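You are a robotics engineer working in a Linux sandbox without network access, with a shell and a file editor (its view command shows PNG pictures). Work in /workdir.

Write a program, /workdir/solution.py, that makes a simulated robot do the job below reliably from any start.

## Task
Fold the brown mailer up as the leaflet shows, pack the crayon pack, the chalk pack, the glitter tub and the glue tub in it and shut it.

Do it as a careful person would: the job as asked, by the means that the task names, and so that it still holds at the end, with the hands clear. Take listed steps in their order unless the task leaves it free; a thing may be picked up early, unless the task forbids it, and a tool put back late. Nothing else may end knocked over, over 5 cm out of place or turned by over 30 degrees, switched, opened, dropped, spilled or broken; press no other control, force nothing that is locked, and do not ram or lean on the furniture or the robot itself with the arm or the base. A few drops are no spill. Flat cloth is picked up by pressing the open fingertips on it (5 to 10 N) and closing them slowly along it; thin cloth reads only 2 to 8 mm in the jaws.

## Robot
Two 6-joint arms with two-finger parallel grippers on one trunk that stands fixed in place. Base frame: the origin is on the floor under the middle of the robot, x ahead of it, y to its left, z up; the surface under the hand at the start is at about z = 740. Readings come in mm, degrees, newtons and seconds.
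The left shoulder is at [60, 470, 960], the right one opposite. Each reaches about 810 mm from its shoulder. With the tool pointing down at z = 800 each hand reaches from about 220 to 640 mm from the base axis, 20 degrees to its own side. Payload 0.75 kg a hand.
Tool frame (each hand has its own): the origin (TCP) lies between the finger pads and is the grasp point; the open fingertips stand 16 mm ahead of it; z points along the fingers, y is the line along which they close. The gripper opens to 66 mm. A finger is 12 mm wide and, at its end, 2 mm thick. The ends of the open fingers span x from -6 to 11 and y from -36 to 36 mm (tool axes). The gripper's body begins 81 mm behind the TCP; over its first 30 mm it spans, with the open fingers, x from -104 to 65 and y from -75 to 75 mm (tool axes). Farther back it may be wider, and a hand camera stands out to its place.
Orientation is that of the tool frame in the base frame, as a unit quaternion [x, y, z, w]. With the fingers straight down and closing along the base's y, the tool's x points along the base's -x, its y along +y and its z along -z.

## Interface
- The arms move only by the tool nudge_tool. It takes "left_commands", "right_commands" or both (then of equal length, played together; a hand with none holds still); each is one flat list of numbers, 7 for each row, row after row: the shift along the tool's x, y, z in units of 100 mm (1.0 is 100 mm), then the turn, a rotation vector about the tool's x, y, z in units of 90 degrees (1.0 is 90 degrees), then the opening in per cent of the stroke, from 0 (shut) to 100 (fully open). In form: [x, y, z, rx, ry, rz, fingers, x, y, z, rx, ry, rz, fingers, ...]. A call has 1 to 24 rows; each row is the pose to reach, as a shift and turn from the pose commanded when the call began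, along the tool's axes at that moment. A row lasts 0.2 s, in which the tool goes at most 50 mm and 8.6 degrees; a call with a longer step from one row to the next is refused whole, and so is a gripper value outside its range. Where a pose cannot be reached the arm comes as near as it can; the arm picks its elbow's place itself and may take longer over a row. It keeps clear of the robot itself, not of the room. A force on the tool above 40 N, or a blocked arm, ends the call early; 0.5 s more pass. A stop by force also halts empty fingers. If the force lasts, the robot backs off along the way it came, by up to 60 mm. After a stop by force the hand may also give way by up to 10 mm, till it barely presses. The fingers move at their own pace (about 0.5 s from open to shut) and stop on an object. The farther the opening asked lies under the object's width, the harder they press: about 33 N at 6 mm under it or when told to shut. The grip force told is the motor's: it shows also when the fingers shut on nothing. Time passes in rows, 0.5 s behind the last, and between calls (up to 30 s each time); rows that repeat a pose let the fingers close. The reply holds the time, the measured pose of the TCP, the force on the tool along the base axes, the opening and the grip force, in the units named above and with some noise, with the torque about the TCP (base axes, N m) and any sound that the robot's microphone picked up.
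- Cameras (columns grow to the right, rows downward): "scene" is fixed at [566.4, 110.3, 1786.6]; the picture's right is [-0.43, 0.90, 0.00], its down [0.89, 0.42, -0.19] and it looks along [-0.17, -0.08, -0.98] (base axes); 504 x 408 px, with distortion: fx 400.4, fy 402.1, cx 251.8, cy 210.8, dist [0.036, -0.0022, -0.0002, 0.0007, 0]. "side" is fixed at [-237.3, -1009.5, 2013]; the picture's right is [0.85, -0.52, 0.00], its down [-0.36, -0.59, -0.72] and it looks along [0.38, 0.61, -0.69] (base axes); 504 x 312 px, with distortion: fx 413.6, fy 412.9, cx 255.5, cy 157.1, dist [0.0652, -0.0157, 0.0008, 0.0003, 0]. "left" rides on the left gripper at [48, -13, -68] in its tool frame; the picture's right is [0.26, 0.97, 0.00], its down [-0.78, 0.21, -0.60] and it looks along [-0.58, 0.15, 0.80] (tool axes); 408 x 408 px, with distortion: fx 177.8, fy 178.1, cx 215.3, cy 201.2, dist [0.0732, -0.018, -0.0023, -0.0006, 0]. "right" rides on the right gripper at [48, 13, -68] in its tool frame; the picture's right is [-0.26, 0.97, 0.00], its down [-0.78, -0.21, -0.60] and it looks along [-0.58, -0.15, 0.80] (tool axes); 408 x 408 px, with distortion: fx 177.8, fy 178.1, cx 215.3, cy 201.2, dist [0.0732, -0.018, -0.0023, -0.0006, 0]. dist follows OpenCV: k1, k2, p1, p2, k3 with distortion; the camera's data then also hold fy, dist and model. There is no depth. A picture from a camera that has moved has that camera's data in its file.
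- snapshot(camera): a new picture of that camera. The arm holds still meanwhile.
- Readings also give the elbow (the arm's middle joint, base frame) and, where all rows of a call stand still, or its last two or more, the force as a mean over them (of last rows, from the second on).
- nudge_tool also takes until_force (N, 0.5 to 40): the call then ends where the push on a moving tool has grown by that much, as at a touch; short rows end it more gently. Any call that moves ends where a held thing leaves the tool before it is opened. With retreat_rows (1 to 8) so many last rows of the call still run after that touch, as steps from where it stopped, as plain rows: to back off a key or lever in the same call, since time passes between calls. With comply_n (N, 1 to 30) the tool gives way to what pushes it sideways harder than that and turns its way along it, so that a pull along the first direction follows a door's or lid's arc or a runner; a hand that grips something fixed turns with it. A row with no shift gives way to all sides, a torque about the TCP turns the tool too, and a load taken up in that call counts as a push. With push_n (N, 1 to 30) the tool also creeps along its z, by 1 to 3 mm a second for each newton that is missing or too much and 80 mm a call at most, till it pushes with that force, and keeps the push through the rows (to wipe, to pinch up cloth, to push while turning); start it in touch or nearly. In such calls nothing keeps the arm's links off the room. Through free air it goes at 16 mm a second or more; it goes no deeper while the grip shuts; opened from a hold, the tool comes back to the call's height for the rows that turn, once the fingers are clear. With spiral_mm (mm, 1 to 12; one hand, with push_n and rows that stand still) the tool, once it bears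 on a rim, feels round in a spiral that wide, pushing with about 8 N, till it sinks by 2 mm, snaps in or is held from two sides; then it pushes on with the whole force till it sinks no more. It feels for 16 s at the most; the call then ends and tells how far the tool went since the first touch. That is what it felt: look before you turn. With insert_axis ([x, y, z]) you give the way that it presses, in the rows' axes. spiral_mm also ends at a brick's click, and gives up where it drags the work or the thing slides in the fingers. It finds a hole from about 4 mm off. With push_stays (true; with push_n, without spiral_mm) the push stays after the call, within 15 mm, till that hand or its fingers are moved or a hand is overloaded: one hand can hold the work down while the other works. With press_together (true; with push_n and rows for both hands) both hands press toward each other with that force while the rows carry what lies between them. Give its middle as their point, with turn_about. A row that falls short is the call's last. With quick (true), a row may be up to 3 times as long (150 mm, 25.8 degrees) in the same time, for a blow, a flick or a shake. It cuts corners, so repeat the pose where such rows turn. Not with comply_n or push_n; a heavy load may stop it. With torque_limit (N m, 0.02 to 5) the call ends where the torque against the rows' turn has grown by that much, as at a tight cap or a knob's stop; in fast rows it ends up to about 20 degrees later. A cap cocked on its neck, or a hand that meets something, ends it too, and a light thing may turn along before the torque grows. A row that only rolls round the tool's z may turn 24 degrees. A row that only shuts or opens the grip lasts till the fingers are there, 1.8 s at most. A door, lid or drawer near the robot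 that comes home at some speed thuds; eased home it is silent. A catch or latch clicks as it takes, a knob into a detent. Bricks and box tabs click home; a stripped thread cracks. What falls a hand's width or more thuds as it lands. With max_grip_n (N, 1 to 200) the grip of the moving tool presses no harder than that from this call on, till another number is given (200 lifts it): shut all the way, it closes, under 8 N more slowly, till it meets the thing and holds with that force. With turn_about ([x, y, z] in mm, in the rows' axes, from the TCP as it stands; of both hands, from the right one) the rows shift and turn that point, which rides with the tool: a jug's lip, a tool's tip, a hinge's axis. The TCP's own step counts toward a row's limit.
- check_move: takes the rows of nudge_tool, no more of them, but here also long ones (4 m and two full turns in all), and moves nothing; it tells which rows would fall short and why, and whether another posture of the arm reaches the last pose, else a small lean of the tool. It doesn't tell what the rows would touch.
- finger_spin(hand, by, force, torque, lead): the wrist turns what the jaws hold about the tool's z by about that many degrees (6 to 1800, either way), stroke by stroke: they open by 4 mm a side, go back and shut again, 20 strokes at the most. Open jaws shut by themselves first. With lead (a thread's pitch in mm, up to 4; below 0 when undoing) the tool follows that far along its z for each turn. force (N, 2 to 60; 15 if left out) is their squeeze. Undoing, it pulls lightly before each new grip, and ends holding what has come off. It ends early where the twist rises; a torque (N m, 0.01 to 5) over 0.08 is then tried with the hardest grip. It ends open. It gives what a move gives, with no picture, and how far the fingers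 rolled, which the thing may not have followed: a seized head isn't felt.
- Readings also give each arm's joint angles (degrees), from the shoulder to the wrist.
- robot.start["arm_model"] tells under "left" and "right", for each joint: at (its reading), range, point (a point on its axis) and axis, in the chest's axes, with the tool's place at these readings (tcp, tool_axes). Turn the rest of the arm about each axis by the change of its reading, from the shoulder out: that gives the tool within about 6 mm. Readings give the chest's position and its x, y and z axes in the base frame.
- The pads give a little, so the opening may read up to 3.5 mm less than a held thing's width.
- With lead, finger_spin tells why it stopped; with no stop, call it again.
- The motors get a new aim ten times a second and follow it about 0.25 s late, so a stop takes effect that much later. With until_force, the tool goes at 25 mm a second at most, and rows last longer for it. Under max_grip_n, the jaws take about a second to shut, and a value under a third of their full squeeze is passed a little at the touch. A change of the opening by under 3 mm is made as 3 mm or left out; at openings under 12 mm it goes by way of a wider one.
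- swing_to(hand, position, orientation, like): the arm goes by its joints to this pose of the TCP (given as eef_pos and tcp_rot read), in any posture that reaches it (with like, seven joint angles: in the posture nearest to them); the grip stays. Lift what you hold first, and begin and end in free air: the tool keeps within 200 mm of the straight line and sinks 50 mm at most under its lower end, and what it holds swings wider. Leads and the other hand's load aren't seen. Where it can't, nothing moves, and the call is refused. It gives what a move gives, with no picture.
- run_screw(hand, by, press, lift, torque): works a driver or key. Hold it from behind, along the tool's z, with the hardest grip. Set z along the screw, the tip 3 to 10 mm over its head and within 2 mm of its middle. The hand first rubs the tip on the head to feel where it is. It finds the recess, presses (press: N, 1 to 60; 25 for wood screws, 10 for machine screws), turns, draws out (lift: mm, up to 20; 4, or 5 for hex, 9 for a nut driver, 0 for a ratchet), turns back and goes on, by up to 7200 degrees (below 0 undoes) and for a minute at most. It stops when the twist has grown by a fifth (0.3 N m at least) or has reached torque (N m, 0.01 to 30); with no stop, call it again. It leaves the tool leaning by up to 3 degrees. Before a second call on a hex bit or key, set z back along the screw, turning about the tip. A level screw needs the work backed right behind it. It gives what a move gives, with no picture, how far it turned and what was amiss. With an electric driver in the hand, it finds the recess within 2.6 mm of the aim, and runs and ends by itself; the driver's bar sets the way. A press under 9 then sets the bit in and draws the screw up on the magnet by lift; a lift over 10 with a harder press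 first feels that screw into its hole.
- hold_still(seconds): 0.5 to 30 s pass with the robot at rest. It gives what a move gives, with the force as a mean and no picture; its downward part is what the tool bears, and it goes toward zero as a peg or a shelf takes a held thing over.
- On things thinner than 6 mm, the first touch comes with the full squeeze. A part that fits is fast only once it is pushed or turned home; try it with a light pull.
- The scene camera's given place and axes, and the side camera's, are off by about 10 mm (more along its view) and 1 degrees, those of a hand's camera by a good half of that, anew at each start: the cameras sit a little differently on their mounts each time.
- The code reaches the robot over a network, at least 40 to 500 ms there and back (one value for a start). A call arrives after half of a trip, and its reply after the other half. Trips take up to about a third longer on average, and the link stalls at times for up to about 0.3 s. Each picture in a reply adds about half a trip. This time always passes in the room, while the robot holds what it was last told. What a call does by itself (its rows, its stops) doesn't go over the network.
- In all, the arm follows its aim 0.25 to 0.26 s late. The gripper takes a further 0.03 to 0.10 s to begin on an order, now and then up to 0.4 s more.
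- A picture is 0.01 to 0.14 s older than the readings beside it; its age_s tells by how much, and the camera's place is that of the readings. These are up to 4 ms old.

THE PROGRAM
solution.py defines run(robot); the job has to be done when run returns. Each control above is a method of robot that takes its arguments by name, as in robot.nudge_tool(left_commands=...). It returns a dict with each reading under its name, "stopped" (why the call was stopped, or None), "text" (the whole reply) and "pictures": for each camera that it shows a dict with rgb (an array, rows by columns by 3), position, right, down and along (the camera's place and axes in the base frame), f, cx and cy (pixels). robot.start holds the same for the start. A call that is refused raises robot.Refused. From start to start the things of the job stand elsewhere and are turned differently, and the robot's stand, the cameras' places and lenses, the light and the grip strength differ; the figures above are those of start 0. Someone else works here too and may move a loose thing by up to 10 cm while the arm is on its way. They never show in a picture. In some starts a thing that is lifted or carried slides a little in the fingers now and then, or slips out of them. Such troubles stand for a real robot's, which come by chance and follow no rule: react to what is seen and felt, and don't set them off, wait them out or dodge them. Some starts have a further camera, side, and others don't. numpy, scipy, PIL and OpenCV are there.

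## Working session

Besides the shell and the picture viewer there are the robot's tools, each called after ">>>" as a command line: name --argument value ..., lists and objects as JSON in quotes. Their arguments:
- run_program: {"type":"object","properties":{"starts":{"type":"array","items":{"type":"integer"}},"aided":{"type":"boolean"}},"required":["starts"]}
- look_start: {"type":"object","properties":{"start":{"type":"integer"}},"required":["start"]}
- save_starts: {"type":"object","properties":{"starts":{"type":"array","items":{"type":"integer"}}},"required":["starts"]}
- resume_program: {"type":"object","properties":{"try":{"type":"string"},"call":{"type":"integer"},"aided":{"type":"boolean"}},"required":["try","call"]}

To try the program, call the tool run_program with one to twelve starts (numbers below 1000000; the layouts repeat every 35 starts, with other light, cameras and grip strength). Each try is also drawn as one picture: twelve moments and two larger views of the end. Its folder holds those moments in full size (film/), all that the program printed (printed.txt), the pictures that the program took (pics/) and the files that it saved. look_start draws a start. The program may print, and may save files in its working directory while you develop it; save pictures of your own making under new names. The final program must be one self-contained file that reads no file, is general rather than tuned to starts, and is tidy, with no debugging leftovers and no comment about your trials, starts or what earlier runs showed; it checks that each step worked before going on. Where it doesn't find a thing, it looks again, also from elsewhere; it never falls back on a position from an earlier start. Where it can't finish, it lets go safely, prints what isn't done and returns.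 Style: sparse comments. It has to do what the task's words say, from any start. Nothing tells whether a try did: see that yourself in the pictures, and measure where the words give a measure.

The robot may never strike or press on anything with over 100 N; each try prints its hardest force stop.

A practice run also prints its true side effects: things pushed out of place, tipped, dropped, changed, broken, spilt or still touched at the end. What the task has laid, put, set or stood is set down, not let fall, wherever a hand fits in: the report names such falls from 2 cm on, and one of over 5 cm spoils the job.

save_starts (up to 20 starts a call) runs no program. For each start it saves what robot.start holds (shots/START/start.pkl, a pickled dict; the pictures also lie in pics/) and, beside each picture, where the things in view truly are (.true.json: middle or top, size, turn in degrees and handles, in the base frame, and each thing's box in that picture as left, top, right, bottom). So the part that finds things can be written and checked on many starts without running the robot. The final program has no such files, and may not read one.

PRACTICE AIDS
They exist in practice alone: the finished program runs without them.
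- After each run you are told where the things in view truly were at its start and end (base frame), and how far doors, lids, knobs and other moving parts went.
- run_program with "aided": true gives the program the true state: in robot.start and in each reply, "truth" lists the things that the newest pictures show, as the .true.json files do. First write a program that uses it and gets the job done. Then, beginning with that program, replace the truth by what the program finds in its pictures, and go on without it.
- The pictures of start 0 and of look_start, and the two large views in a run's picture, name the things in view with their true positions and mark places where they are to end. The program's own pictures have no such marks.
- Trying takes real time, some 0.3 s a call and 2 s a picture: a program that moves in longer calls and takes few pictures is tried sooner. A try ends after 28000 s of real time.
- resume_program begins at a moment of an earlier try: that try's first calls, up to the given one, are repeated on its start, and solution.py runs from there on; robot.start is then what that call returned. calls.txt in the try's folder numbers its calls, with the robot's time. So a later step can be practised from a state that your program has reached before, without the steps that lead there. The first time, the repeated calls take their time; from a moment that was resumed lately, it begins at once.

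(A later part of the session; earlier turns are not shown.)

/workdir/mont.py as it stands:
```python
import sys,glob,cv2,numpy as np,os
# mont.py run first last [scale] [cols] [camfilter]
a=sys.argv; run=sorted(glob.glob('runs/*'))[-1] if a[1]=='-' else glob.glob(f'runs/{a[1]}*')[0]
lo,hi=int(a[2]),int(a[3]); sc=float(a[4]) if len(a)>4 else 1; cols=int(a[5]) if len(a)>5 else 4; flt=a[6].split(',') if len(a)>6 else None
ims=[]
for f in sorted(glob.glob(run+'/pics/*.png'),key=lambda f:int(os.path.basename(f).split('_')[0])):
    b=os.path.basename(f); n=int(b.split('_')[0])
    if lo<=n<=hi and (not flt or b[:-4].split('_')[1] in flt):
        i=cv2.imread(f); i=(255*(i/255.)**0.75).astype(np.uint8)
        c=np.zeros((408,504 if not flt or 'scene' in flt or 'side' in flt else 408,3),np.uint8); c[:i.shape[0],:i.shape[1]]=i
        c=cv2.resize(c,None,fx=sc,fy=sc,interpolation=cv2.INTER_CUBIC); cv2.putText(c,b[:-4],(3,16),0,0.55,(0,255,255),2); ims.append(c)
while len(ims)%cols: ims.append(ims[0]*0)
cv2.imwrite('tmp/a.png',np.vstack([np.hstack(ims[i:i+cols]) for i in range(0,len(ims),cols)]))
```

>>> run_program --starts '[0,18,29]' --aided true

```text
start 0: the program crashed; ended at 156 s after 65 calls; force stops 0; side effects: none; picture: runs/013_start0/film.png
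truly, at the start (base frame, mm): brown mailer middle [378.0, 123.0, 741.0], turned -67.0 degrees; crayon pack middle [447.0, -299.0, 753.0], turned 161.0 degrees; brown mailer inside top [382.0, 125.0, 743.0], turned -67.0 degrees; chalk pack middle [373.0, -269.0, 753.0], turned 156.0 degrees; glitter tub middle [485.0, -206.0, 756.0], turned 158.0 degrees; glue tub middle [411.0, -176.0, 756.0], turned 158.0 degrees; brown mailer front wall middle [293.0, 87.0, 741.0], turned to 0.0 degrees (shut 90.0, open 0.0); brown mailer right front ear middle [343.0, -30.0, 741.0], turned to -0.0 degrees (shut 90.0, open 0.0); brown mailer right outer wall middle [430.0, -1.0, 741.0], turned to 0.0 degrees (shut 90.0, open 0.0); brown mailer right wall top middle [444.0, -33.0, 741.0], turned to 0.0 degrees (shut 90.0, open 0.0); brown mailer back wall middle [464.0, 159.0, 741.0], turned to -0.0 degrees (shut 90.0, open 0.0); brown mailer right back ear middle [512.0, 41.0, 741.0], turned to 0.0 degrees (shut 90.0, open 0.0); brown mailer right inner wall middle [457.0, -65.0, 741.0], turned to 0.0 degrees (shut 90.0, open 0.0); brown mailer left front ear middle [244.0, 205.0, 741.0], turned to -0.0 degrees (shut 90.0, open 0.0); brown mailer left outer wall middle [326.0, 248.0, 741.0], turned to 0.0 degrees (shut 90.0, open 0.0); brown mailer left wall top middle [312.0, 280.0, 741.0], turned to 0.0 degrees (shut 90.0, open 0.0)
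truly, at the end (base frame, mm): brown mailer middle [378.0, 123.0, 741.0], turned -67.0 degrees; crayon pack middle [447.0, -299.0, 753.0], turned 161.0 degrees; brown mailer inside top [382.0, 125.0, 743.0], turned -67.0 degrees; chalk pack middle [373.0, -269.0, 753.0], turned 156.0 degrees; glitter tub middle [485.0, -206.0, 756.0], turned 158.0 degrees; glue tub middle [411.0, -176.0, 756.0], turned 158.0 degrees; brown mailer right outer wall middle [430.0, -1.0, 741.0], turned to 0.0 degrees (shut 90.0, open 0.0); brown mailer right back ear middle [512.0, 41.0, 741.0], turned to 0.0 degrees (shut 90.0, open 0.0); brown mailer right wall top middle [444.0, -33.0, 741.0], turned to 0.0 degrees (shut 90.0, open 0.0); brown mailer back wall middle [464.0, 159.0, 741.0], turned to -0.0 degrees (shut 90.0, open 0.0); brown mailer right inner wall middle [457.0, -65.0, 741.0], turned to 0.0 degrees (shut 90.0, open 0.0); brown mailer right front ear middle [343.0, -30.0, 741.0], turned to -0.0 degrees (shut 90.0, open 0.0); brown mailer front wall middle [293.0, 87.0, 741.0], turned to 0.0 degrees (shut 90.0, open 0.0); brown mailer right lid wing middle [594.0, 89.0, 741.0], turned to 0.0 degrees (shut 90.0, open 0.0); brown mailer lid middle [548.0, 195.0, 741.0], turned to -0.0 degrees (shut 90.0, open 0.0); brown mailer left back ear middle [413.0, 276.0, 741.0], turned to 0.0 degrees (shut 90.0, open 0.0)
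truly, parts that move: brown mailer front wall turns from 90 (shut) to 0 (open) degrees: 0 at the start, 0 to 0 on the way, 0 at the end; brown mailer right front ear turns from 90 (shut) to 0 (open) degrees: -0 at the start, -0 to -0 on the way, -0 at the end; brown mailer right outer wall turns from 90 (shut) to 0 (open) degrees: 0 at the start, 0 to 0 on the way, 0 at the end; brown mailer right wall top turns from 90 (shut) to 0 (open) degrees: 0 at the start, 0 to 0 on the way, 0 at the end; brown mailer back wall turns from 90 (shut) to 0 (open) degrees: -0 at the start, -0 to -0 on the way, -0 at the end; brown mailer right back ear turns from 90 (shut) to 0 (open) degrees: 0 at the start, 0 to 0 on the way, 0 at the end; brown mailer right inner wall turns from 90 (shut) to 0 (open) degrees: 0 at the start, 0 to 0 on the way, 0 at the end; brown mailer left front ear turns from 90 (shut) to 0 (open) degrees: -0 at the start, -0 to -0 on the way, -0 at the end
Traceback (most recent call last):
  File "solution.py", line 134, in run
    b.move({h:jway(h,p*[1,1,0]+Z*950,RR)+[(p,RR,100)]},hold=2)
              ~~~~^^^^^^^^^^^^^^^^^^^^^^
  File "solution.py", line 113, in jway
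    n=n or max(2,int(np.abs(q1-q0).max()/4))
                            ~~^~~
TypeError: unsupported operand type(s) for -: 'NoneType' and 'float'

start 18: the program crashed; ended at 93 s after 36 calls; force stops 0; side effects: none; picture: runs/013_start18/film.png
truly, at the start (base frame, mm): brown mailer middle [313.0, 92.0, 741.0], turned -65.0 degrees; crayon pack middle [410.0, -315.0, 753.0], turned 171.0 degrees; brown mailer inside top [317.0, 94.0, 743.0], turned -65.0 degrees; chalk pack middle [332.0, -298.0, 753.0], turned 166.0 degrees; glitter tub middle [432.0, -218.0, 756.0], turned 168.0 degrees; glue tub middle [353.0, -201.0, 756.0], turned 168.0 degrees; brown mailer back wall middle [398.0, 132.0, 741.0], turned to -0.0 degrees (shut 90.0, open 0.0); goods tray middle [380.0, -266.0, 746.0], turned 168.0 degrees; brown mailer right outer wall middle [371.0, -30.0, 741.0], turned to 0.0 degrees (shut 90.0, open 0.0); brown mailer front wall middle [230.0, 53.0, 741.0], turned to 0.0 degrees (shut 90.0, open 0.0); brown mailer right back ear middle [451.0, 16.0, 741.0], turned to 0.0 degrees (shut 90.0, open 0.0); brown mailer right wall top middle [386.0, -61.0, 741.0], turned to 0.0 degrees (shut 90.0, open 0.0); brown mailer right front ear middle [285.0, -62.0, 741.0], turned to -0.0 degrees (shut 90.0, open 0.0); brown mailer left outer wall middle [256.0, 215.0, 741.0], turned to 0.0 degrees (shut 90.0, open 0.0); brown mailer lid middle [480.0, 171.0, 741.0], turned to -0.0 degrees (shut 90.0, open 0.0); brown mailer left back ear middle [342.0, 247.0, 741.0], turned to 0.0 degrees (shut 90.0, open 0.0)
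truly, at the end (base frame, mm): brown mailer middle [313.0, 92.0, 741.0], turned -65.0 degrees; crayon pack middle [410.0, -315.0, 753.0], turned 171.0 degrees; brown mailer inside top [317.0, 94.0, 743.0], turned -65.0 degrees; chalk pack middle [332.0, -298.0, 753.0], turned 166.0 degrees; glitter tub middle [432.0, -218.0, 756.0], turned 168.0 degrees; glue tub middle [353.0, -201.0, 756.0], turned 168.0 degrees; brown mailer left lid wing middle [432.0, 276.0, 741.0], turned to 0.0 degrees (shut 90.0, open 0.0); brown mailer lid middle [480.0, 171.0, 741.0], turned to -0.0 degrees (shut 90.0, open 0.0); brown mailer left back ear middle [342.0, 247.0, 741.0], turned to 0.0 degrees (shut 90.0, open 0.0); brown mailer tuck flap middle [560.0, 209.0, 741.0], turned to -0.0 degrees (shut 90.0, open 0.0); brown mailer back wall middle [398.0, 132.0, 741.0], turned to -0.0 degrees (shut 90.0, open 0.0); brown mailer left outer wall middle [256.0, 215.0, 741.0], turned to 0.0 degrees (shut 90.0, open 0.0); brown mailer right lid wing middle [530.0, 67.0, 741.0], turned to 0.0 degrees (shut 90.0, open 0.0); brown mailer left wall top middle [241.0, 246.0, 741.0], turned to 0.0 degrees (shut 90.0, open 0.0); brown mailer left inner wall middle [226.0, 277.0, 741.0], turned to 0.0 degrees (shut 90.0, open 0.0); brown mailer right back ear middle [451.0, 16.0, 741.0], turned to 0.0 degrees (shut 90.0, open 0.0)
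truly, parts that move: brown mailer back wall turns from 90 (shut) to 0 (open) degrees: -0 at the start, -0 to -0 on the way, -0 at the end; brown mailer right outer wall turns from 90 (shut) to 0 (open) degrees: 0 at the start, 0 to 0 on the way, 0 at the end; brown mailer front wall turns from 90 (shut) to 0 (open) degrees: 0 at the start, 0 to 0 on the way, 0 at the end; brown mailer right back ear turns from 90 (shut) to 0 (open) degrees: 0 at the start, 0 to 0 on the way, 0 at the end; brown mailer right wall top turns from 90 (shut) to 0 (open) degrees: 0 at the start, 0 to 0 on the way, 0 at the end; brown mailer right front ear turns from 90 (shut) to 0 (open) degrees: -0 at the start, -0 to -0 on the way, -0 at the end; brown mailer left outer wall turns from 90 (shut) to 0 (open) degrees: 0 at the start, 0 to 0 on the way, 0 at the end; brown mailer lid turns from 90 (shut) to 0 (open) degrees: -0 at the start, -0 to -0 on the way, -0 at the end
Traceback (most recent call last):
  File "solution.py", line 134, in run
    b.move({h:jway(h,p*[1,1,0]+Z*950,RR)+[(p,RR,100)]},hold=2)
              ~~~~^^^^^^^^^^^^^^^^^^^^^^
  File "solution.py", line 113, in jway
    n=n or max(2,int(np.abs(q1-q0).max()/4))
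                            ~~^~~
TypeError: unsupported operand type(s) for -: 'NoneType' and 'float'

start 29: the program crashed; ended at 29 s after 11 calls; force stops 0; side effects: none; picture: runs/013_start29/film.png
truly, at the start (base frame, mm): brown mailer middle [269.0, 27.0, 741.0], turned -110.0 degrees; crayon pack middle [325.0, -331.0, 753.0], turned 83.0 degrees; brown mailer inside top [272.0, 25.0, 743.0], turned -110.0 degrees; chalk pack middle [339.0, -253.0, 753.0], turned 78.0 degrees; glitter tub middle [424.0, -349.0, 756.0], turned 80.0 degrees; glue tub middle [438.0, -270.0, 756.0], turned 80.0 degrees; brown mailer back wall middle [356.0, -5.0, 741.0], turned to -0.0 degrees (shut 90.0, open 0.0); brown mailer right outer wall middle [223.0, -100.0, 741.0], turned to 0.0 degrees (shut 90.0, open 0.0); brown mailer right back ear middle [312.0, -124.0, 741.0], turned to 0.0 degrees (shut 90.0, open 0.0); brown mailer right wall top middle [211.0, -133.0, 741.0], turned to 0.0 degrees (shut 90.0, open 0.0); brown mailer front wall middle [181.0, 58.0, 741.0], turned to 0.0 degrees (shut 90.0, open 0.0); brown mailer right front ear middle [139.0, -62.0, 741.0], turned to -0.0 degrees (shut 90.0, open 0.0); brown mailer right inner wall middle [200.0, -165.0, 741.0], turned to 0.0 degrees (shut 90.0, open 0.0); brown mailer lid middle [442.0, -36.0, 741.0], turned to -0.0 degrees (shut 90.0, open 0.0); brown mailer right lid wing middle [404.0, -145.0, 741.0], turned to 0.0 degrees (shut 90.0, open 0.0); brown mailer left back ear middle [398.0, 116.0, 741.0], turned to 0.0 degrees (shut 90.0, open 0.0)
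truly, at the end (base frame, mm): brown mailer middle [269.0, 27.0, 741.0], turned -110.0 degrees; crayon pack middle [325.0, -331.0, 753.0], turned 83.0 degrees; brown mailer inside top [272.0, 25.0, 743.0], turned -110.0 degrees; chalk pack middle [339.0, -253.0, 753.0], turned 78.0 degrees; glitter tub middle [424.0, -349.0, 756.0], turned 80.0 degrees; glue tub middle [438.0, -270.0, 756.0], turned 80.0 degrees; brown mailer left back ear middle [398.0, 116.0, 741.0], turned to 0.0 degrees (shut 90.0, open 0.0); brown mailer back wall middle [356.0, -5.0, 741.0], turned to -0.0 degrees (shut 90.0, open 0.0); brown mailer left outer wall middle [314.0, 154.0, 741.0], turned to 0.0 degrees (shut 90.0, open 0.0); brown mailer left lid wing middle [482.0, 73.0, 741.0], turned to 0.0 degrees (shut 90.0, open 0.0); brown mailer left wall top middle [326.0, 187.0, 741.0], turned to 0.0 degrees (shut 90.0, open 0.0); brown mailer lid middle [442.0, -36.0, 741.0], turned to -0.0 degrees (shut 90.0, open 0.0); brown mailer left inner wall middle [338.0, 219.0, 741.0], turned to 0.0 degrees (shut 90.0, open 0.0); brown mailer left front ear middle [225.0, 178.0, 741.0], turned to -0.0 degrees (shut 90.0, open 0.0); brown mailer front wall middle [181.0, 58.0, 741.0], turned to 0.0 degrees (shut 90.0, open 0.0); brown mailer right back ear middle [312.0, -124.0, 741.0], turned to 0.0 degrees (shut 90.0, open 0.0)
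truly, parts that move: brown mailer back wall turns from 90 (shut) to 0 (open) degrees: -0 at the start, -0 to -0 on the way, -0 at the end; brown mailer right outer wall turns from 90 (shut) to 0 (open) degrees: 0 at the start, 0 to 0 on the way, 0 at the end; brown mailer right back ear turns from 90 (shut) to 0 (open) degrees: 0 at the start, 0 to 0 on the way, 0 at the end; brown mailer right wall top turns from 90 (shut) to 0 (open) degrees: 0 at the start, 0 to 0 on the way, 0 at the end; brown mailer front wall turns from 90 (shut) to 0 (open) degrees: 0 at the start, 0 to 0 on the way, 0 at the end; brown mailer right front ear turns from 90 (shut) to 0 (open) degrees: -0 at the start, -0 to -0 on the way, -0 at the end; brown mailer right inner wall turns from 90 (shut) to 0 (open) degrees: 0 at the start, 0 to 0 on the way, 0 at the end; brown mailer lid turns from 90 (shut) to 0 (open) degrees: -0 at the start, -0 to -0 on the way, -0 at the end
Traceback (most recent call last):
  File "solution.py", line 134, in run
    b.move({h:jway(h,p*[1,1,0]+Z*950,RR)+[(p,RR,100)]},hold=2)
              ~~~~^^^^^^^^^^^^^^^^^^^^^^
  File "solution.py", line 113, in jway
    n=n or max(2,int(np.abs(q1-q0).max()/4))
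                            ~~^~~
TypeError: unsupported operand type(s) for -: 'NoneType' and 'float'
```

```bash
cd /workdir; ls runs; python3 mont.py 013 2 999 0.6 8 left,right
```

```text
003_start0
004_start0
005_start0
006_start0
007_start0
008_start0
009_start0
010_start0
011_start0
012_start0
013_start0
013_start18
013_start29
```

View /workdir/tmp/a.png

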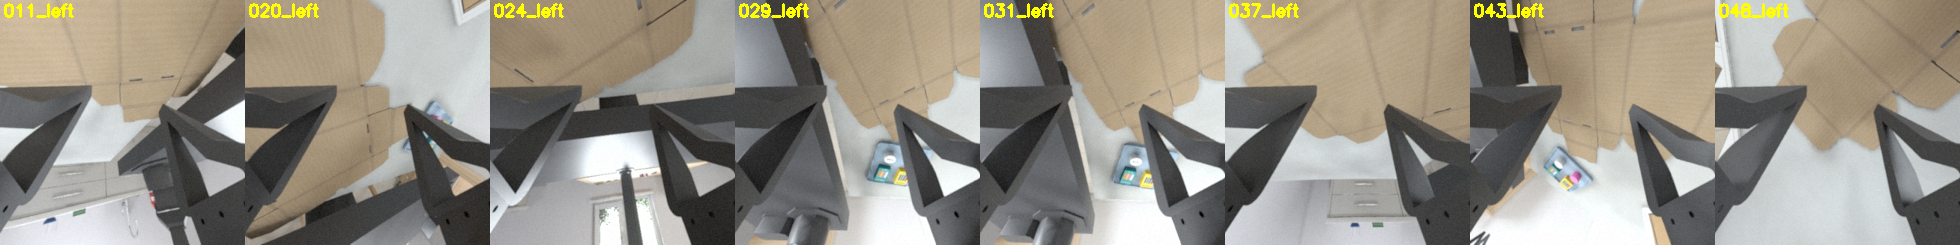

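```bash
cd /workdir && ls && cat lib0.py && cat exp.py
```

```text
exp.py
lib0.py
mont.py
pics
rect.py
runs
shots
solution.py
start0
tmp
view.py
import numpy as np, time, cv2, pickle
from scipy.spatial.transform import Rotation as Rot, Slerp
np.set_printoptions(precision=1,suppress=True,linewidth=150)
Z=np.array([0,0,1.])
def unit(v):
    v=np.asarray(v,float); return v/np.linalg.norm(v)
def rot(axis,deg): return Rot.from_rotvec(unit(axis)*np.radians(deg)).as_matrix()
def frame(z,y=None,x=None):
    z=unit(z)
    if y is not None:
        x=unit(np.cross(y,z)); y=np.cross(z,x)
    else:
        y=unit(np.cross(z,x)); x=np.cross(y,z)
    return np.column_stack([x,y,z])
def angle(Ra,Rb): return np.degrees(Rot.from_matrix(Ra.T@Rb).magnitude())
class Hand:
    def __init__(s,name,r):
        s.name=name; s.read(r); s.p=s.mp.copy(); s.R=s.mR.copy(); s.g=100 if s.w>64 else s.w/0.66
    def read(s,r):
        n=s.name
        if n+'_eef_pos' not in r: return
        s.mp=np.array(r[n+'_eef_pos'],float); s.mR=Rot.from_quat(r[n+'_tcp_rot']).as_matrix()
        s.f=np.array(r.get(n+'_mean force',r[n+'_wrist_force'])); s.w=r[n+'_grip_width']; s.q=np.array(r[n+'_joint angles']); s.gf=r[n+'_grip_force']
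class Bot:
    def __init__(s,robot):
        s.robot=robot; s.L=Hand('left',robot.start); s.R=Hand('right',robot.start); s.last=robot.start; s.n=0; s.log=[]
        s.truth={t['name']:t for t in robot.start.get('truth',[])}
    def take(s,r):
        s.n+=1
        s.last=r; s.L.read(r); s.R.read(r)
        for t in r.get('truth',[]): s.truth[t['name']]=t
        if r.get('stopped'): print('STOP',s.n,r['stopped'][:110])
        for line in r['text'].split('\n'):
            if not line.startswith(('clock','left_','right_','chest','left joints','right joints','taken','stopped in','stops so far','every row')): print('  TXT',s.n,line[:260])
        return r
    def rows(s,h,way,step,turn):
        out=[]; p,R,g=h.p,h.R,h.g
        for w in way:
            p1=p if w[0] is None else np.asarray(w[0],float); R1=R if w[1] is None else w[1]
            g1=g if len(w)<3 or w[2] is None else w[2]
            n=max(1,int(np.ceil(max(np.linalg.norm(p1-p)/step,angle(R,R1)/turn))))
            rv=Rot.from_matrix(R.T@R1).as_rotvec()
            for i in range(1,n+1):
                out.append((p+(p1-p)*i/n,R@Rot.from_rotvec(rv*i/n).as_matrix(),g1))
            p,R,g=p1,R1,g1
        return out
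    def move(s,plan,step=30,turn=7,hold=0,**kw):
        rows={h:s.rows(h,w,step,turn) for h,w in plan.items()}
        n=max(len(v) for v in rows.values())+hold
        for v in rows.values(): v+= [v[-1]]*(n-len(v))
        for i in range(0,n,24):
            args={}
            for h,v in rows.items():
                flat=[]
                for p,R,g in v[i:i+24]:
                    flat+=list(h.R.T@(p-h.p)/100)+list(Rot.from_matrix(h.R.T@R).as_rotvec()/(np.pi/2))+[g]
                args[h.name+'_commands']=[float(x) for x in flat]
            r=s.take(s.robot.nudge_tool(**args,**kw))
            for h,v in rows.items():
                h.p,h.R,h.g=v[min(i+24,n)-1]
            s.log.append(dict(n=s.n,kw=kw,t=r['clock'],stopped=r['stopped'],rows={h.name:v[i:i+24] for h,v in rows.items()},**{h.name:(h.p,h.R,h.g,h.mp,h.mR,h.q,h.f,h.w) for h in (s.L,s.R)}))
            if r['stopped']:
                for h in rows: h.p,h.R=h.mp.copy(),h.mR.copy()
                return r
        return r
    def go(s,h,p=None,R=None,g=None,**kw):
        return s.move({h:[(p,R,g)]},**kw)
    def check(s,h,way):
        flat=[]
        for p,R in way: flat+=list(h.R.T@(p-h.p)/100)+list(Rot.from_matrix(h.R.T@R).as_rotvec()/(np.pi/2))+[h.g]
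        s.n+=1
        return s.robot.check_move(**{h.name+'_commands':[float(x) for x in flat]})['text']
    def save(s): pickle.dump(s.log,open('log.pkl','wb'))
    def snap(s,c):
        r=s.take(s.robot.snapshot(camera=c))
        s.log.append(dict(n=s.n,cam=c,pic=r['pictures'][c],truth=r.get('truth'),**{h.name:(h.p,h.R,h.g,h.mp,h.mR,h.q,h.f,h.w) for h in (s.L,s.R)}))
        return r['pictures'][c]
    def show(s,h,tag=''):
        print(s.n,tag,h.name,'cmd',h.p,'err',h.mp-h.p,'rot',np.degrees(Rot.from_matrix(h.mR@h.R.T).as_rotvec()),'f',h.f,'w',h.w,'q',h.q)
    def angles(s):
        print(s.n,' '.join(''.join(w[0] for w in k[13:].split())+'=%d'%t['now'] for k,t in s.truth.items() if 'now' in t and abs(t['now'])>0.5), s.truth['brown mailer']['centre'],s.truth['brown mailer']['yaw'],s.truth['brown mailer']['tilt'])
def ik(name,p,R):
    sg=-1 if name=='left' else 1
    z=R[:,2]; d=np.asarray(p)-199.7*z-np.array([60,-sg*470,960.])
    psi=np.arctan2(d[1],d[0]); r=np.hypot(d[0],d[1]); D=np.linalg.norm(d)
    if D>605: return None
    a=np.arccos((305.9**2+D*D-300**2)/(2*305.9*D)); e=np.arccos((300**2+D*D-305.9**2)/(2*300*D))
    t=np.arctan2(r,d[2]); q2=np.degrees(t-a)-11.3; phi=t+e
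    n=np.array([-np.sin(psi),np.cos(psi),0]); f=np.array([np.cos(psi)*np.sin(phi),np.sin(psi)*np.sin(phi),np.cos(phi)])
    ax=unit(np.cross(f,z)); sang=lambda u,v,w: np.degrees(np.arctan2(np.cross(u,v)@w,u@v))
    return np.array([sg*np.degrees(psi),q2,np.degrees(phi)-q2,sang(n,ax,sg*f),sang(f,z,ax),sang(ax,R[:,1],sg*z)])
class Box:
    def __init__(s,c,yaw):
        s.c=np.array([c[0],c[1],740.]); s.R=rot(Z,yaw); s.u,s.v=s.R[:,0],s.R[:,1]
    def __call__(s,u,v,w=0): return s.c+s.R@np.array([u,v,w],float)
    def d(s,u,v,w=0): return s.R@np.array([u,v,w],float)
    def inv(s,p): return s.R.T@(p-s.c)
def truebox(b):
    t=b.truth['brown mailer']; return Box(t['centre'],t['yaw'])
def at(pt,R,tip): return np.asarray(pt)-R@np.asarray(tip,float)
TIP=np.array([2.5,0,16.])
def fk(name,q):
    sg=-1 if name=='left' else 1
    psi=np.radians(sg*q[0]); rad=np.array([np.cos(psi),np.sin(psi),0]); n=np.array([-rad[1],rad[0],0])
    a=np.radians(q[1]+11.3); phi=np.radians(q[1]+q[2])
    f=rad*np.sin(phi)+Z*np.cos(phi)
    w=np.array([60,-sg*470,960.])+305.9*(rad*np.sin(a)+Z*np.cos(a))+300*f
    ax=rot(sg*f,q[3])@n; z=rot(ax,q[4])@f; y=rot(sg*z,q[5])@ax
    return w+199.7*z,np.column_stack([np.cross(y,z),y,z])
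def qok(q): return q is not None and -100<q[1]<68 and 15<q[2]<172 and abs(q[3])<165 and 12<q[4]<122 and abs(q[5])<168
def jway(h,p,R,n=None):
    q0,q1=ik(h.name,h.p,h.R),ik(h.name,p,R)
    n=n or max(2,int(np.abs(q1-q0).max()/4))
    return [fk(h.name,q0+(q1-q0)*i/n) for i in range(1,n)]+[(p,R)]
def run(robot):
    t0=time.time()
    b=Bot(robot); L,R=b.L,b.R; B=truebox(b)
    rng=np.random.default_rng(int(B.c[0]))
    D=frame(-Z,y=[0,1,0])
    park={L:np.array([250,600,1000.]),R:np.array([250,-600,1000.])}
    b.move({h:jway(h,park[h],D) for h in (L,R)},hold=2); b.snap('scene')
    for h in (L,R):
        k=0; tries=0
        while k<13 and tries<20000:
            tries+=1
            az=rng.uniform(-180,180); tilt=rng.uniform(0,45)
            RR=rot([np.cos(np.radians(az)),np.sin(np.radians(az)),0],tilt)@rot(Z,rng.uniform(-180,180))@D
            p=B(rng.uniform(-240,240),rng.uniform(-130,200),rng.uniform(75,200))
            q=ik(h.name,p,RR)
            if not qok(q) or (p-200*RR[:,2])[0]<220 or not 270<p[0]<520: continue
            cam=p+RR@[48,0,-68]; d=RR@[-0.2,0,1]; hit=B.inv(cam+d*(743-cam[2])/d[2])
            if abs(hit[0])>150 or not -90<hit[1]<200: continue
            b.move({h:[(h.p*[1,1,0]+Z*max(h.p[2],950),None)]})
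            b.move({h:jway(h,p*[1,1,0]+Z*950,RR)+[(p,RR,100)]},hold=2)
            b.snap(h.name); k+=1
            if k%4==0:
                b.go(h,h.p+[3,3,12],hold=2); b.snap(h.name)
        b.move({h:[(h.p*[1,1,0]+Z*max(h.p[2],950),None)]})
        b.move({h:jway(h,park[h],D)})
    print(time.time()-t0); b.save()
```

```bash
cd /workdir && cat mont.py view.py rect.py && ls runs && ls start0 start0/pics && cat shots/0/pics/*scene.true.json | head -150
```

```text
import sys,glob,cv2,numpy as np,os
# mont.py run first last [scale] [cols] [camfilter]
a=sys.argv; run=sorted(glob.glob('runs/*'))[-1] if a[1]=='-' else glob.glob(f'runs/{a[1]}*')[0]
lo,hi=int(a[2]),int(a[3]); sc=float(a[4]) if len(a)>4 else 1; cols=int(a[5]) if len(a)>5 else 4; flt=a[6].split(',') if len(a)>6 else None
ims=[]
for f in sorted(glob.glob(run+'/pics/*.png'),key=lambda f:int(os.path.basename(f).split('_')[0])):
    b=os.path.basename(f); n=int(b.split('_')[0])
    if lo<=n<=hi and (not flt or b[:-4].split('_')[1] in flt):
        i=cv2.imread(f); i=(255*(i/255.)**0.75).astype(np.uint8)
        c=np.zeros((408,504 if not flt or 'scene' in flt or 'side' in flt else 408,3),np.uint8); c[:i.shape[0],:i.shape[1]]=i
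        c=cv2.resize(c,None,fx=sc,fy=sc,interpolation=cv2.INTER_CUBIC); cv2.putText(c,b[:-4],(3,16),0,0.55,(0,255,255),2); ims.append(c)
while len(ims)%cols: ims.append(ims[0]*0)
cv2.imwrite('tmp/a.png',np.vstack([np.hstack(ims[i:i+cols]) for i in range(0,len(ims),cols)]))
import sys,cv2,numpy as np
def up(path,out,s=2,crop=None):
    im=cv2.imread(path)
    if crop: im=im[crop[1]:crop[3],crop[0]:crop[2]]
    cv2.imwrite(out,cv2.resize(im,None,fx=s,fy=s,interpolation=cv2.INTER_CUBIC))
if __name__=='__main__':
    a=sys.argv
    up(a[1],a[2],float(a[3]),[int(x) for x in a[4:8]] if len(a)>4 else None)
import numpy as np,cv2
def proj(c,P):
    P=np.asarray(P,float); d=P-c['position']
    x=d@c['right']; y=d@c['down']; z=d@c['along']
    x=x/z;y=y/z; k1,k2,p1,p2,k3=c['dist']; r2=x*x+y*y; k=1+k1*r2+k2*r2*r2
    xd=x*k+2*p1*x*y+p2*(r2+2*x*x); yd=y*k+p1*(r2+2*y*y)+2*p2*x*y
    uv=np.stack([c['f']*xd+c['cx'],c['fy']*yd+c['cy']],-1); uv[(z<=0)|(r2>3.3)]=-999
    return uv
def rect(c,o,a,b,ra,rb,s,grid=20):
    A,B=np.meshgrid(np.arange(ra[0],ra[1],1/s),np.arange(rb[0],rb[1],1/s))
    uv=proj(c,o+A[...,None]*a+B[...,None]*b).astype(np.float32)
    im=cv2.remap(c['rgb'][...,::-1].copy(),uv[...,0],uv[...,1],cv2.INTER_CUBIC)
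    im=(255*(im/255.)**0.6).astype(np.uint8)
    if grid:
        ov=im.copy()
        for x in range(int(np.ceil(ra[0]/grid))*grid,int(ra[1]),grid):
            X=int((x-ra[0])*s); cv2.line(ov,(X,0),(X,9999),(0,0,255) if x==0 else (255,128,0),1); cv2.putText(im,str(x),(X-8,10),0,0.35,(0,0,255))
        for y in range(int(np.ceil(rb[0]/grid))*grid,int(rb[1]),grid):
            Y=int((y-rb[0])*s); cv2.line(ov,(0,Y),(9999,Y),(0,0,255) if y==0 else (255,128,0),1); cv2.putText(im,str(y),(0,Y+3),0,0.35,(0,0,255))
        im=cv2.addWeighted(im,0.7,ov,0.3,0)
    return im
003_start0
004_start0
005_start0
006_start0
007_start0
008_start0
009_start0
010_start0
011_start0
012_start0
013_start0
013_start18
013_start29
start0:
pics

start0/pics:
000_left.json
000_left.png
000_right.json
000_right.png
000_scene.json
000_scene.png
000_side.json
000_side.png
{"time_s": 0.0, "things": [{"name": "brown mailer", "centre": [378.0, 123.0, 741.0], "size": [206.0, 123.0, 3.0], "yaw": -67.0, "tilt": 0, "foot_top_z": [740.0, 743.0], "box": [252, 202, 332, 251]}, {"name": "crayon pack", "centre": [447.0, -299.0, 753.0], "size": [44.0, 82.0, 18.0], "yaw": 161.0, "tilt": 0, "foot_top_z": [744.0, 762.0], "box": [119, 167, 154, 201]}, {"name": "brown mailer inside", "top": [382.0, 125.0, 743.0], "size": [162.0, 96.0], "yaw": -67.0}, {"name": "chalk pack", "centre": [373.0, -269.0, 753.0], "size": [44.0, 82.0, 18.0], "yaw": 156.0, "tilt": 0, "foot_top_z": [744.0, 762.0], "box": [142, 147, 175, 180]}, {"name": "glitter tub", "centre": [485.0, -206.0, 756.0], "size": [38.0, 38.0, 25.0], "yaw": 158.0, "tilt": 0, "foot_top_z": [744.0, 769.0], "box": [152, 203, 169, 218]}, {"name": "glue tub", "centre": [411.0, -176.0, 756.0], "size": [38.0, 38.0, 25.0], "yaw": 158.0, "tilt": 0, "foot_top_z": [744.0, 769.0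], "box": [175, 181, 191, 198]}, {"name": "brown mailer front wall", "centre": [293.0, 87.0, 741.0], "moves": "turns", "axis": [-0.39, 0.92, 0.0], "pivot": [321.0, 99.0, 741.0], "now": 0.0, "shut_open": [90.0, 0.0], "box": [254, 179, 330, 203]}, {"name": "brown mailer right front ear", "centre": [343.0, -30.0, 741.0], "handles": [[355.0, -49.0, 741.0]], "moves": "turns", "axis": [-0.92, -0.39, 0.0], "pivot": [330.0, -5.0, 741.0], "now": -0.0, "shut_open": [90.0, 0.0], "box": [233, 180, 255, 201]}, {"name": "brown mailer right outer wall", "centre": [430.0, -1.0, 741.0], "moves": "turns", "axis": [-0.92, -0.39, 0.0], "pivot": [418.0, 28.0, 741.0], "now": 0.0, "shut_open": [90.0, 0.0], "box": [227, 200, 253, 248]}, {"name": "brown mailer right wall top", "centre": [444.0, -33.0, 741.0], "moves": "turns", "axis": [-0.92, -0.39, 0.0], "pivot": [443.0, -30.0, 741.0], "now": 0.0, "shut_open": [90.0, 0.0], "box": [226, 202, 230, 247]}, {"name": "brown mailer back wall", "centre": [464.0, 159.0, 741.0], "moves": "turns", "axis": [0.39, -0.92, 0.0], "pivot": [435.0, 147.0, 741.0], "now": -0.0, "shut_open": [90.0, 0.0], "box": [253, 248, 331, 276]}, {"name": "brown mailer right back ear", "centre": [512.0, 41.0, 741.0], "handles": [[517.0, 20.0, 741.0]], "moves": "turns", "axis": [-0.92, -0.39, 0.0], "pivot": [503.0, 68.0, 741.0], "now": 0.0, "shut_open": [90.0, 0.0], "box": [231, 249, 253, 272]}, {"name": "brown mailer right inner wall", "centre": [457.0, -65.0, 741.0], "handles": [[466.0, -86.0, 741.0]], "moves": "turns", "axis": [-0.92, -0.39, 0.0], "pivot": [445.0, -36.0, 741.0], "now": 0.0, "shut_open": [90.0, 0.0], "box": [201, 202, 227, 247]}, {"name": "brown mailer left front ear", "centre": [244.0, 205.0, 741.0], "handles": [[239.0, 227.0, 741.0]], "moves": "turns", "axis":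 [0.92, 0.39, 0.0], "pivot": [253.0, 179.0, 741.0], "now": -0.0, "shut_open": [90.0, 0.0], "box": [330, 181, 351, 203]}, {"name": "brown mailer left outer wall", "centre": [326.0, 248.0, 741.0], "moves": "turns", "axis": [0.92, 0.39, 0.0], "pivot": [338.0, 218.0, 741.0], "now": 0.0, "shut_open": [90.0, 0.0], "box": [331, 203, 356, 252]}, {"name": "brown mailer left wall top", "centre": [312.0, 280.0, 741.0], "moves": "turns", "axis": [0.92, 0.39, 0.0], "pivot": [314.0, 277.0, 741.0], "now": 0.0, "shut_open": [90.0, 0.0], "box": [356, 205, 359, 250]}]}
```

View /workdir/start0/pics/000_scene.png

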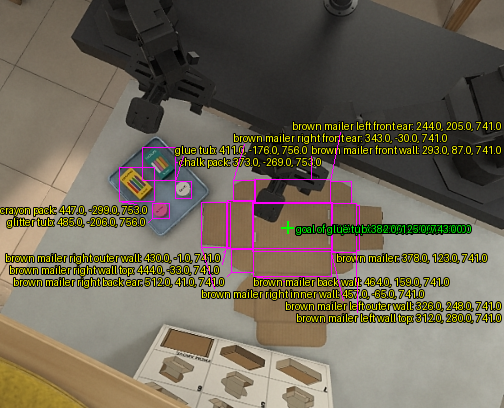

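View /workdir/start0/pics/000_side.png

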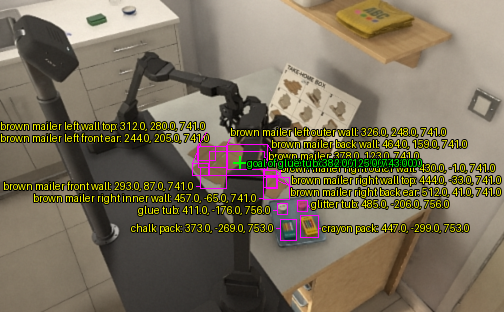

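```bash
cd /workdir && ls runs/013_start0 runs/013_start0/pics runs/012_start0 runs/012_start0/film tmp pics; cat runs/012_start0/printed.txt
```

```text
pics:

runs/012_start0:
calls.txt
film
film.png
log.pkl
pics
printed.txt
solution.py

runs/012_start0/film:
00_0s.png
01_6s.png
02_6s.png
03_11s.png
04_16s.png
05_16s.png
06_24s.png
07_24s.png
08_29s.png
09_36s.png
10_36s.png
11_40s.png

runs/013_start0:
calls.txt
film
film.png
pics
printed.txt
solution.py

runs/013_start0/pics:
000_left.json
000_left.png
000_right.json
000_right.png
000_scene.json
000_scene.png
000_side.json
000_side.png
004_scene.json
004_scene.png
009_left.json
009_left.png
013_left.json
013_left.png
017_left.json
017_left.png
022_left.json
022_left.png
024_left.json
024_left.png
028_left.json
028_left.png
032_left.json
032_left.png
036_left.json
036_left.png
041_left.json
041_left.png
043_left.json
043_left.png
048_left.json
048_left.png
052_left.json
052_left.png
061_left.json
061_left.png
069_left.json
069_left.png
071_left.json
071_left.png
075_left.json
075_left.png
084_right.json
084_right.png

tmp:
a.png
b.png
m0.png
m1.png
m2.png
[ 63.4  30.5 109.4 -12.4  40.2   5.9] -20.437001431547284 -11.251576768182964
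R [ -50. -135.   15.] [ -45.4 -134.7   19. ] [ 1.1 -0.9  4.6] 66.1 0.0 | [80.2 38.9  4.9] 18.71
L [ -50. -135.   12.] [ -45.5 -134.7   17.1] [-0.7  0.2  4.5] 66.1 0.1 | [80.1 39.   4.9] 18.9
L [ -50. -135.    9.] [ -45.7 -134.5   14.3] [ 0.5 -0.8  3.8] 66.1 0.1 | [80.1 39.2  4.9] 18.8
L [ -50. -135.    6.] [ -45.7 -134.7   12.1] [ 0.5 -0.2  5.1] 66.1 0.1 | [80.  39.3  4.9] 18.3
L [ -50. -135.    3.] [ -45.5 -134.8    9.2] [-0.2 -0.8  4.8] 66.1 0.0 | [79.9 39.4  4.9] 17.8
L [ -50. -135.    0.] [ -45.7 -134.6    6. ] [ 0.6 -0.9  5.4] 66.1 0.1 | [79.8 39.5  4.9] 16.9
L [ -50. -135.   -3.] [ -45.6 -134.8    2.9] [-0.5  0.2  5.4] 66.1 0.0 | [79.9 39.3  5. ] 18.3
L [ -50. -135.   -6.] [ -46.5 -134.3    1. ] [-1.7  2.7  7.8] 65.8 0.1 | [79.9 39.4  5. ] 17.1
L [ -50. -135.   -9.] [ -46.3 -134.3    0.9] [-2.7  3.4 14.5] 65.8 0.1 | [79.9 39.5  4.9] 17.2
close [ -50. -135.   -9.] [ -45.  -108.7    1.4] [-1.   1.7  7.3] 15.4 5.6 | [79.6 40.   5.1] 16.83
13  [383.0, 131.0, 741.0] -67.0 0
0 [ -50. -135.    1.] [ -49.6 -101.7    3.8] [ 1.9 -4.3 -5.3] 0.0 8.2 | [80.  41.4  5.2] 14.1
15  [387.0, 134.0, 741.0] -69.0 0
1 [ -50. -135.   11.] [ -49.9 -100.9   10.4] [ 4.  -7.5 -7.8] 0.0 8.3 | [80.  41.3  5.1] 15.0
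17  [387.0, 134.0, 741.0] -69.0 0
2 [ -50. -135.   21.] [ -50.6 -101.1   20.7] [ 4.2 -7.4 -8.1] 0.0 8.1 | [80.  41.3  5.1] 15.0
19  [387.0, 134.0, 741.0] -69.0 0
3 [ -50. -135.   31.] [ -50.9 -101.    31.6] [ 3.5 -9.  -7.3] 0.0 7.9 | [80.  41.3  5.1] 15.4
21  [387.0, 134.0, 741.0] -69.0 0
4 [ -50. -135.   41.] [ -53.  -101.1   38.3] [ 1.5 -1.9 -7.9] 0.0 8.3 | [80.  41.3  5.1] 15.1
23  [387.0, 134.0, 741.0] -69.0 0
5 [ -50. -135.   51.] [ -53.9 -101.3   48.9] [ 2.  -1.9 -8.1] 0.0 8.1 | [79.9 41.4  5.1] 14.6
25  [387.0, 134.0, 741.0] -69.0 0
60.42472982406616
```

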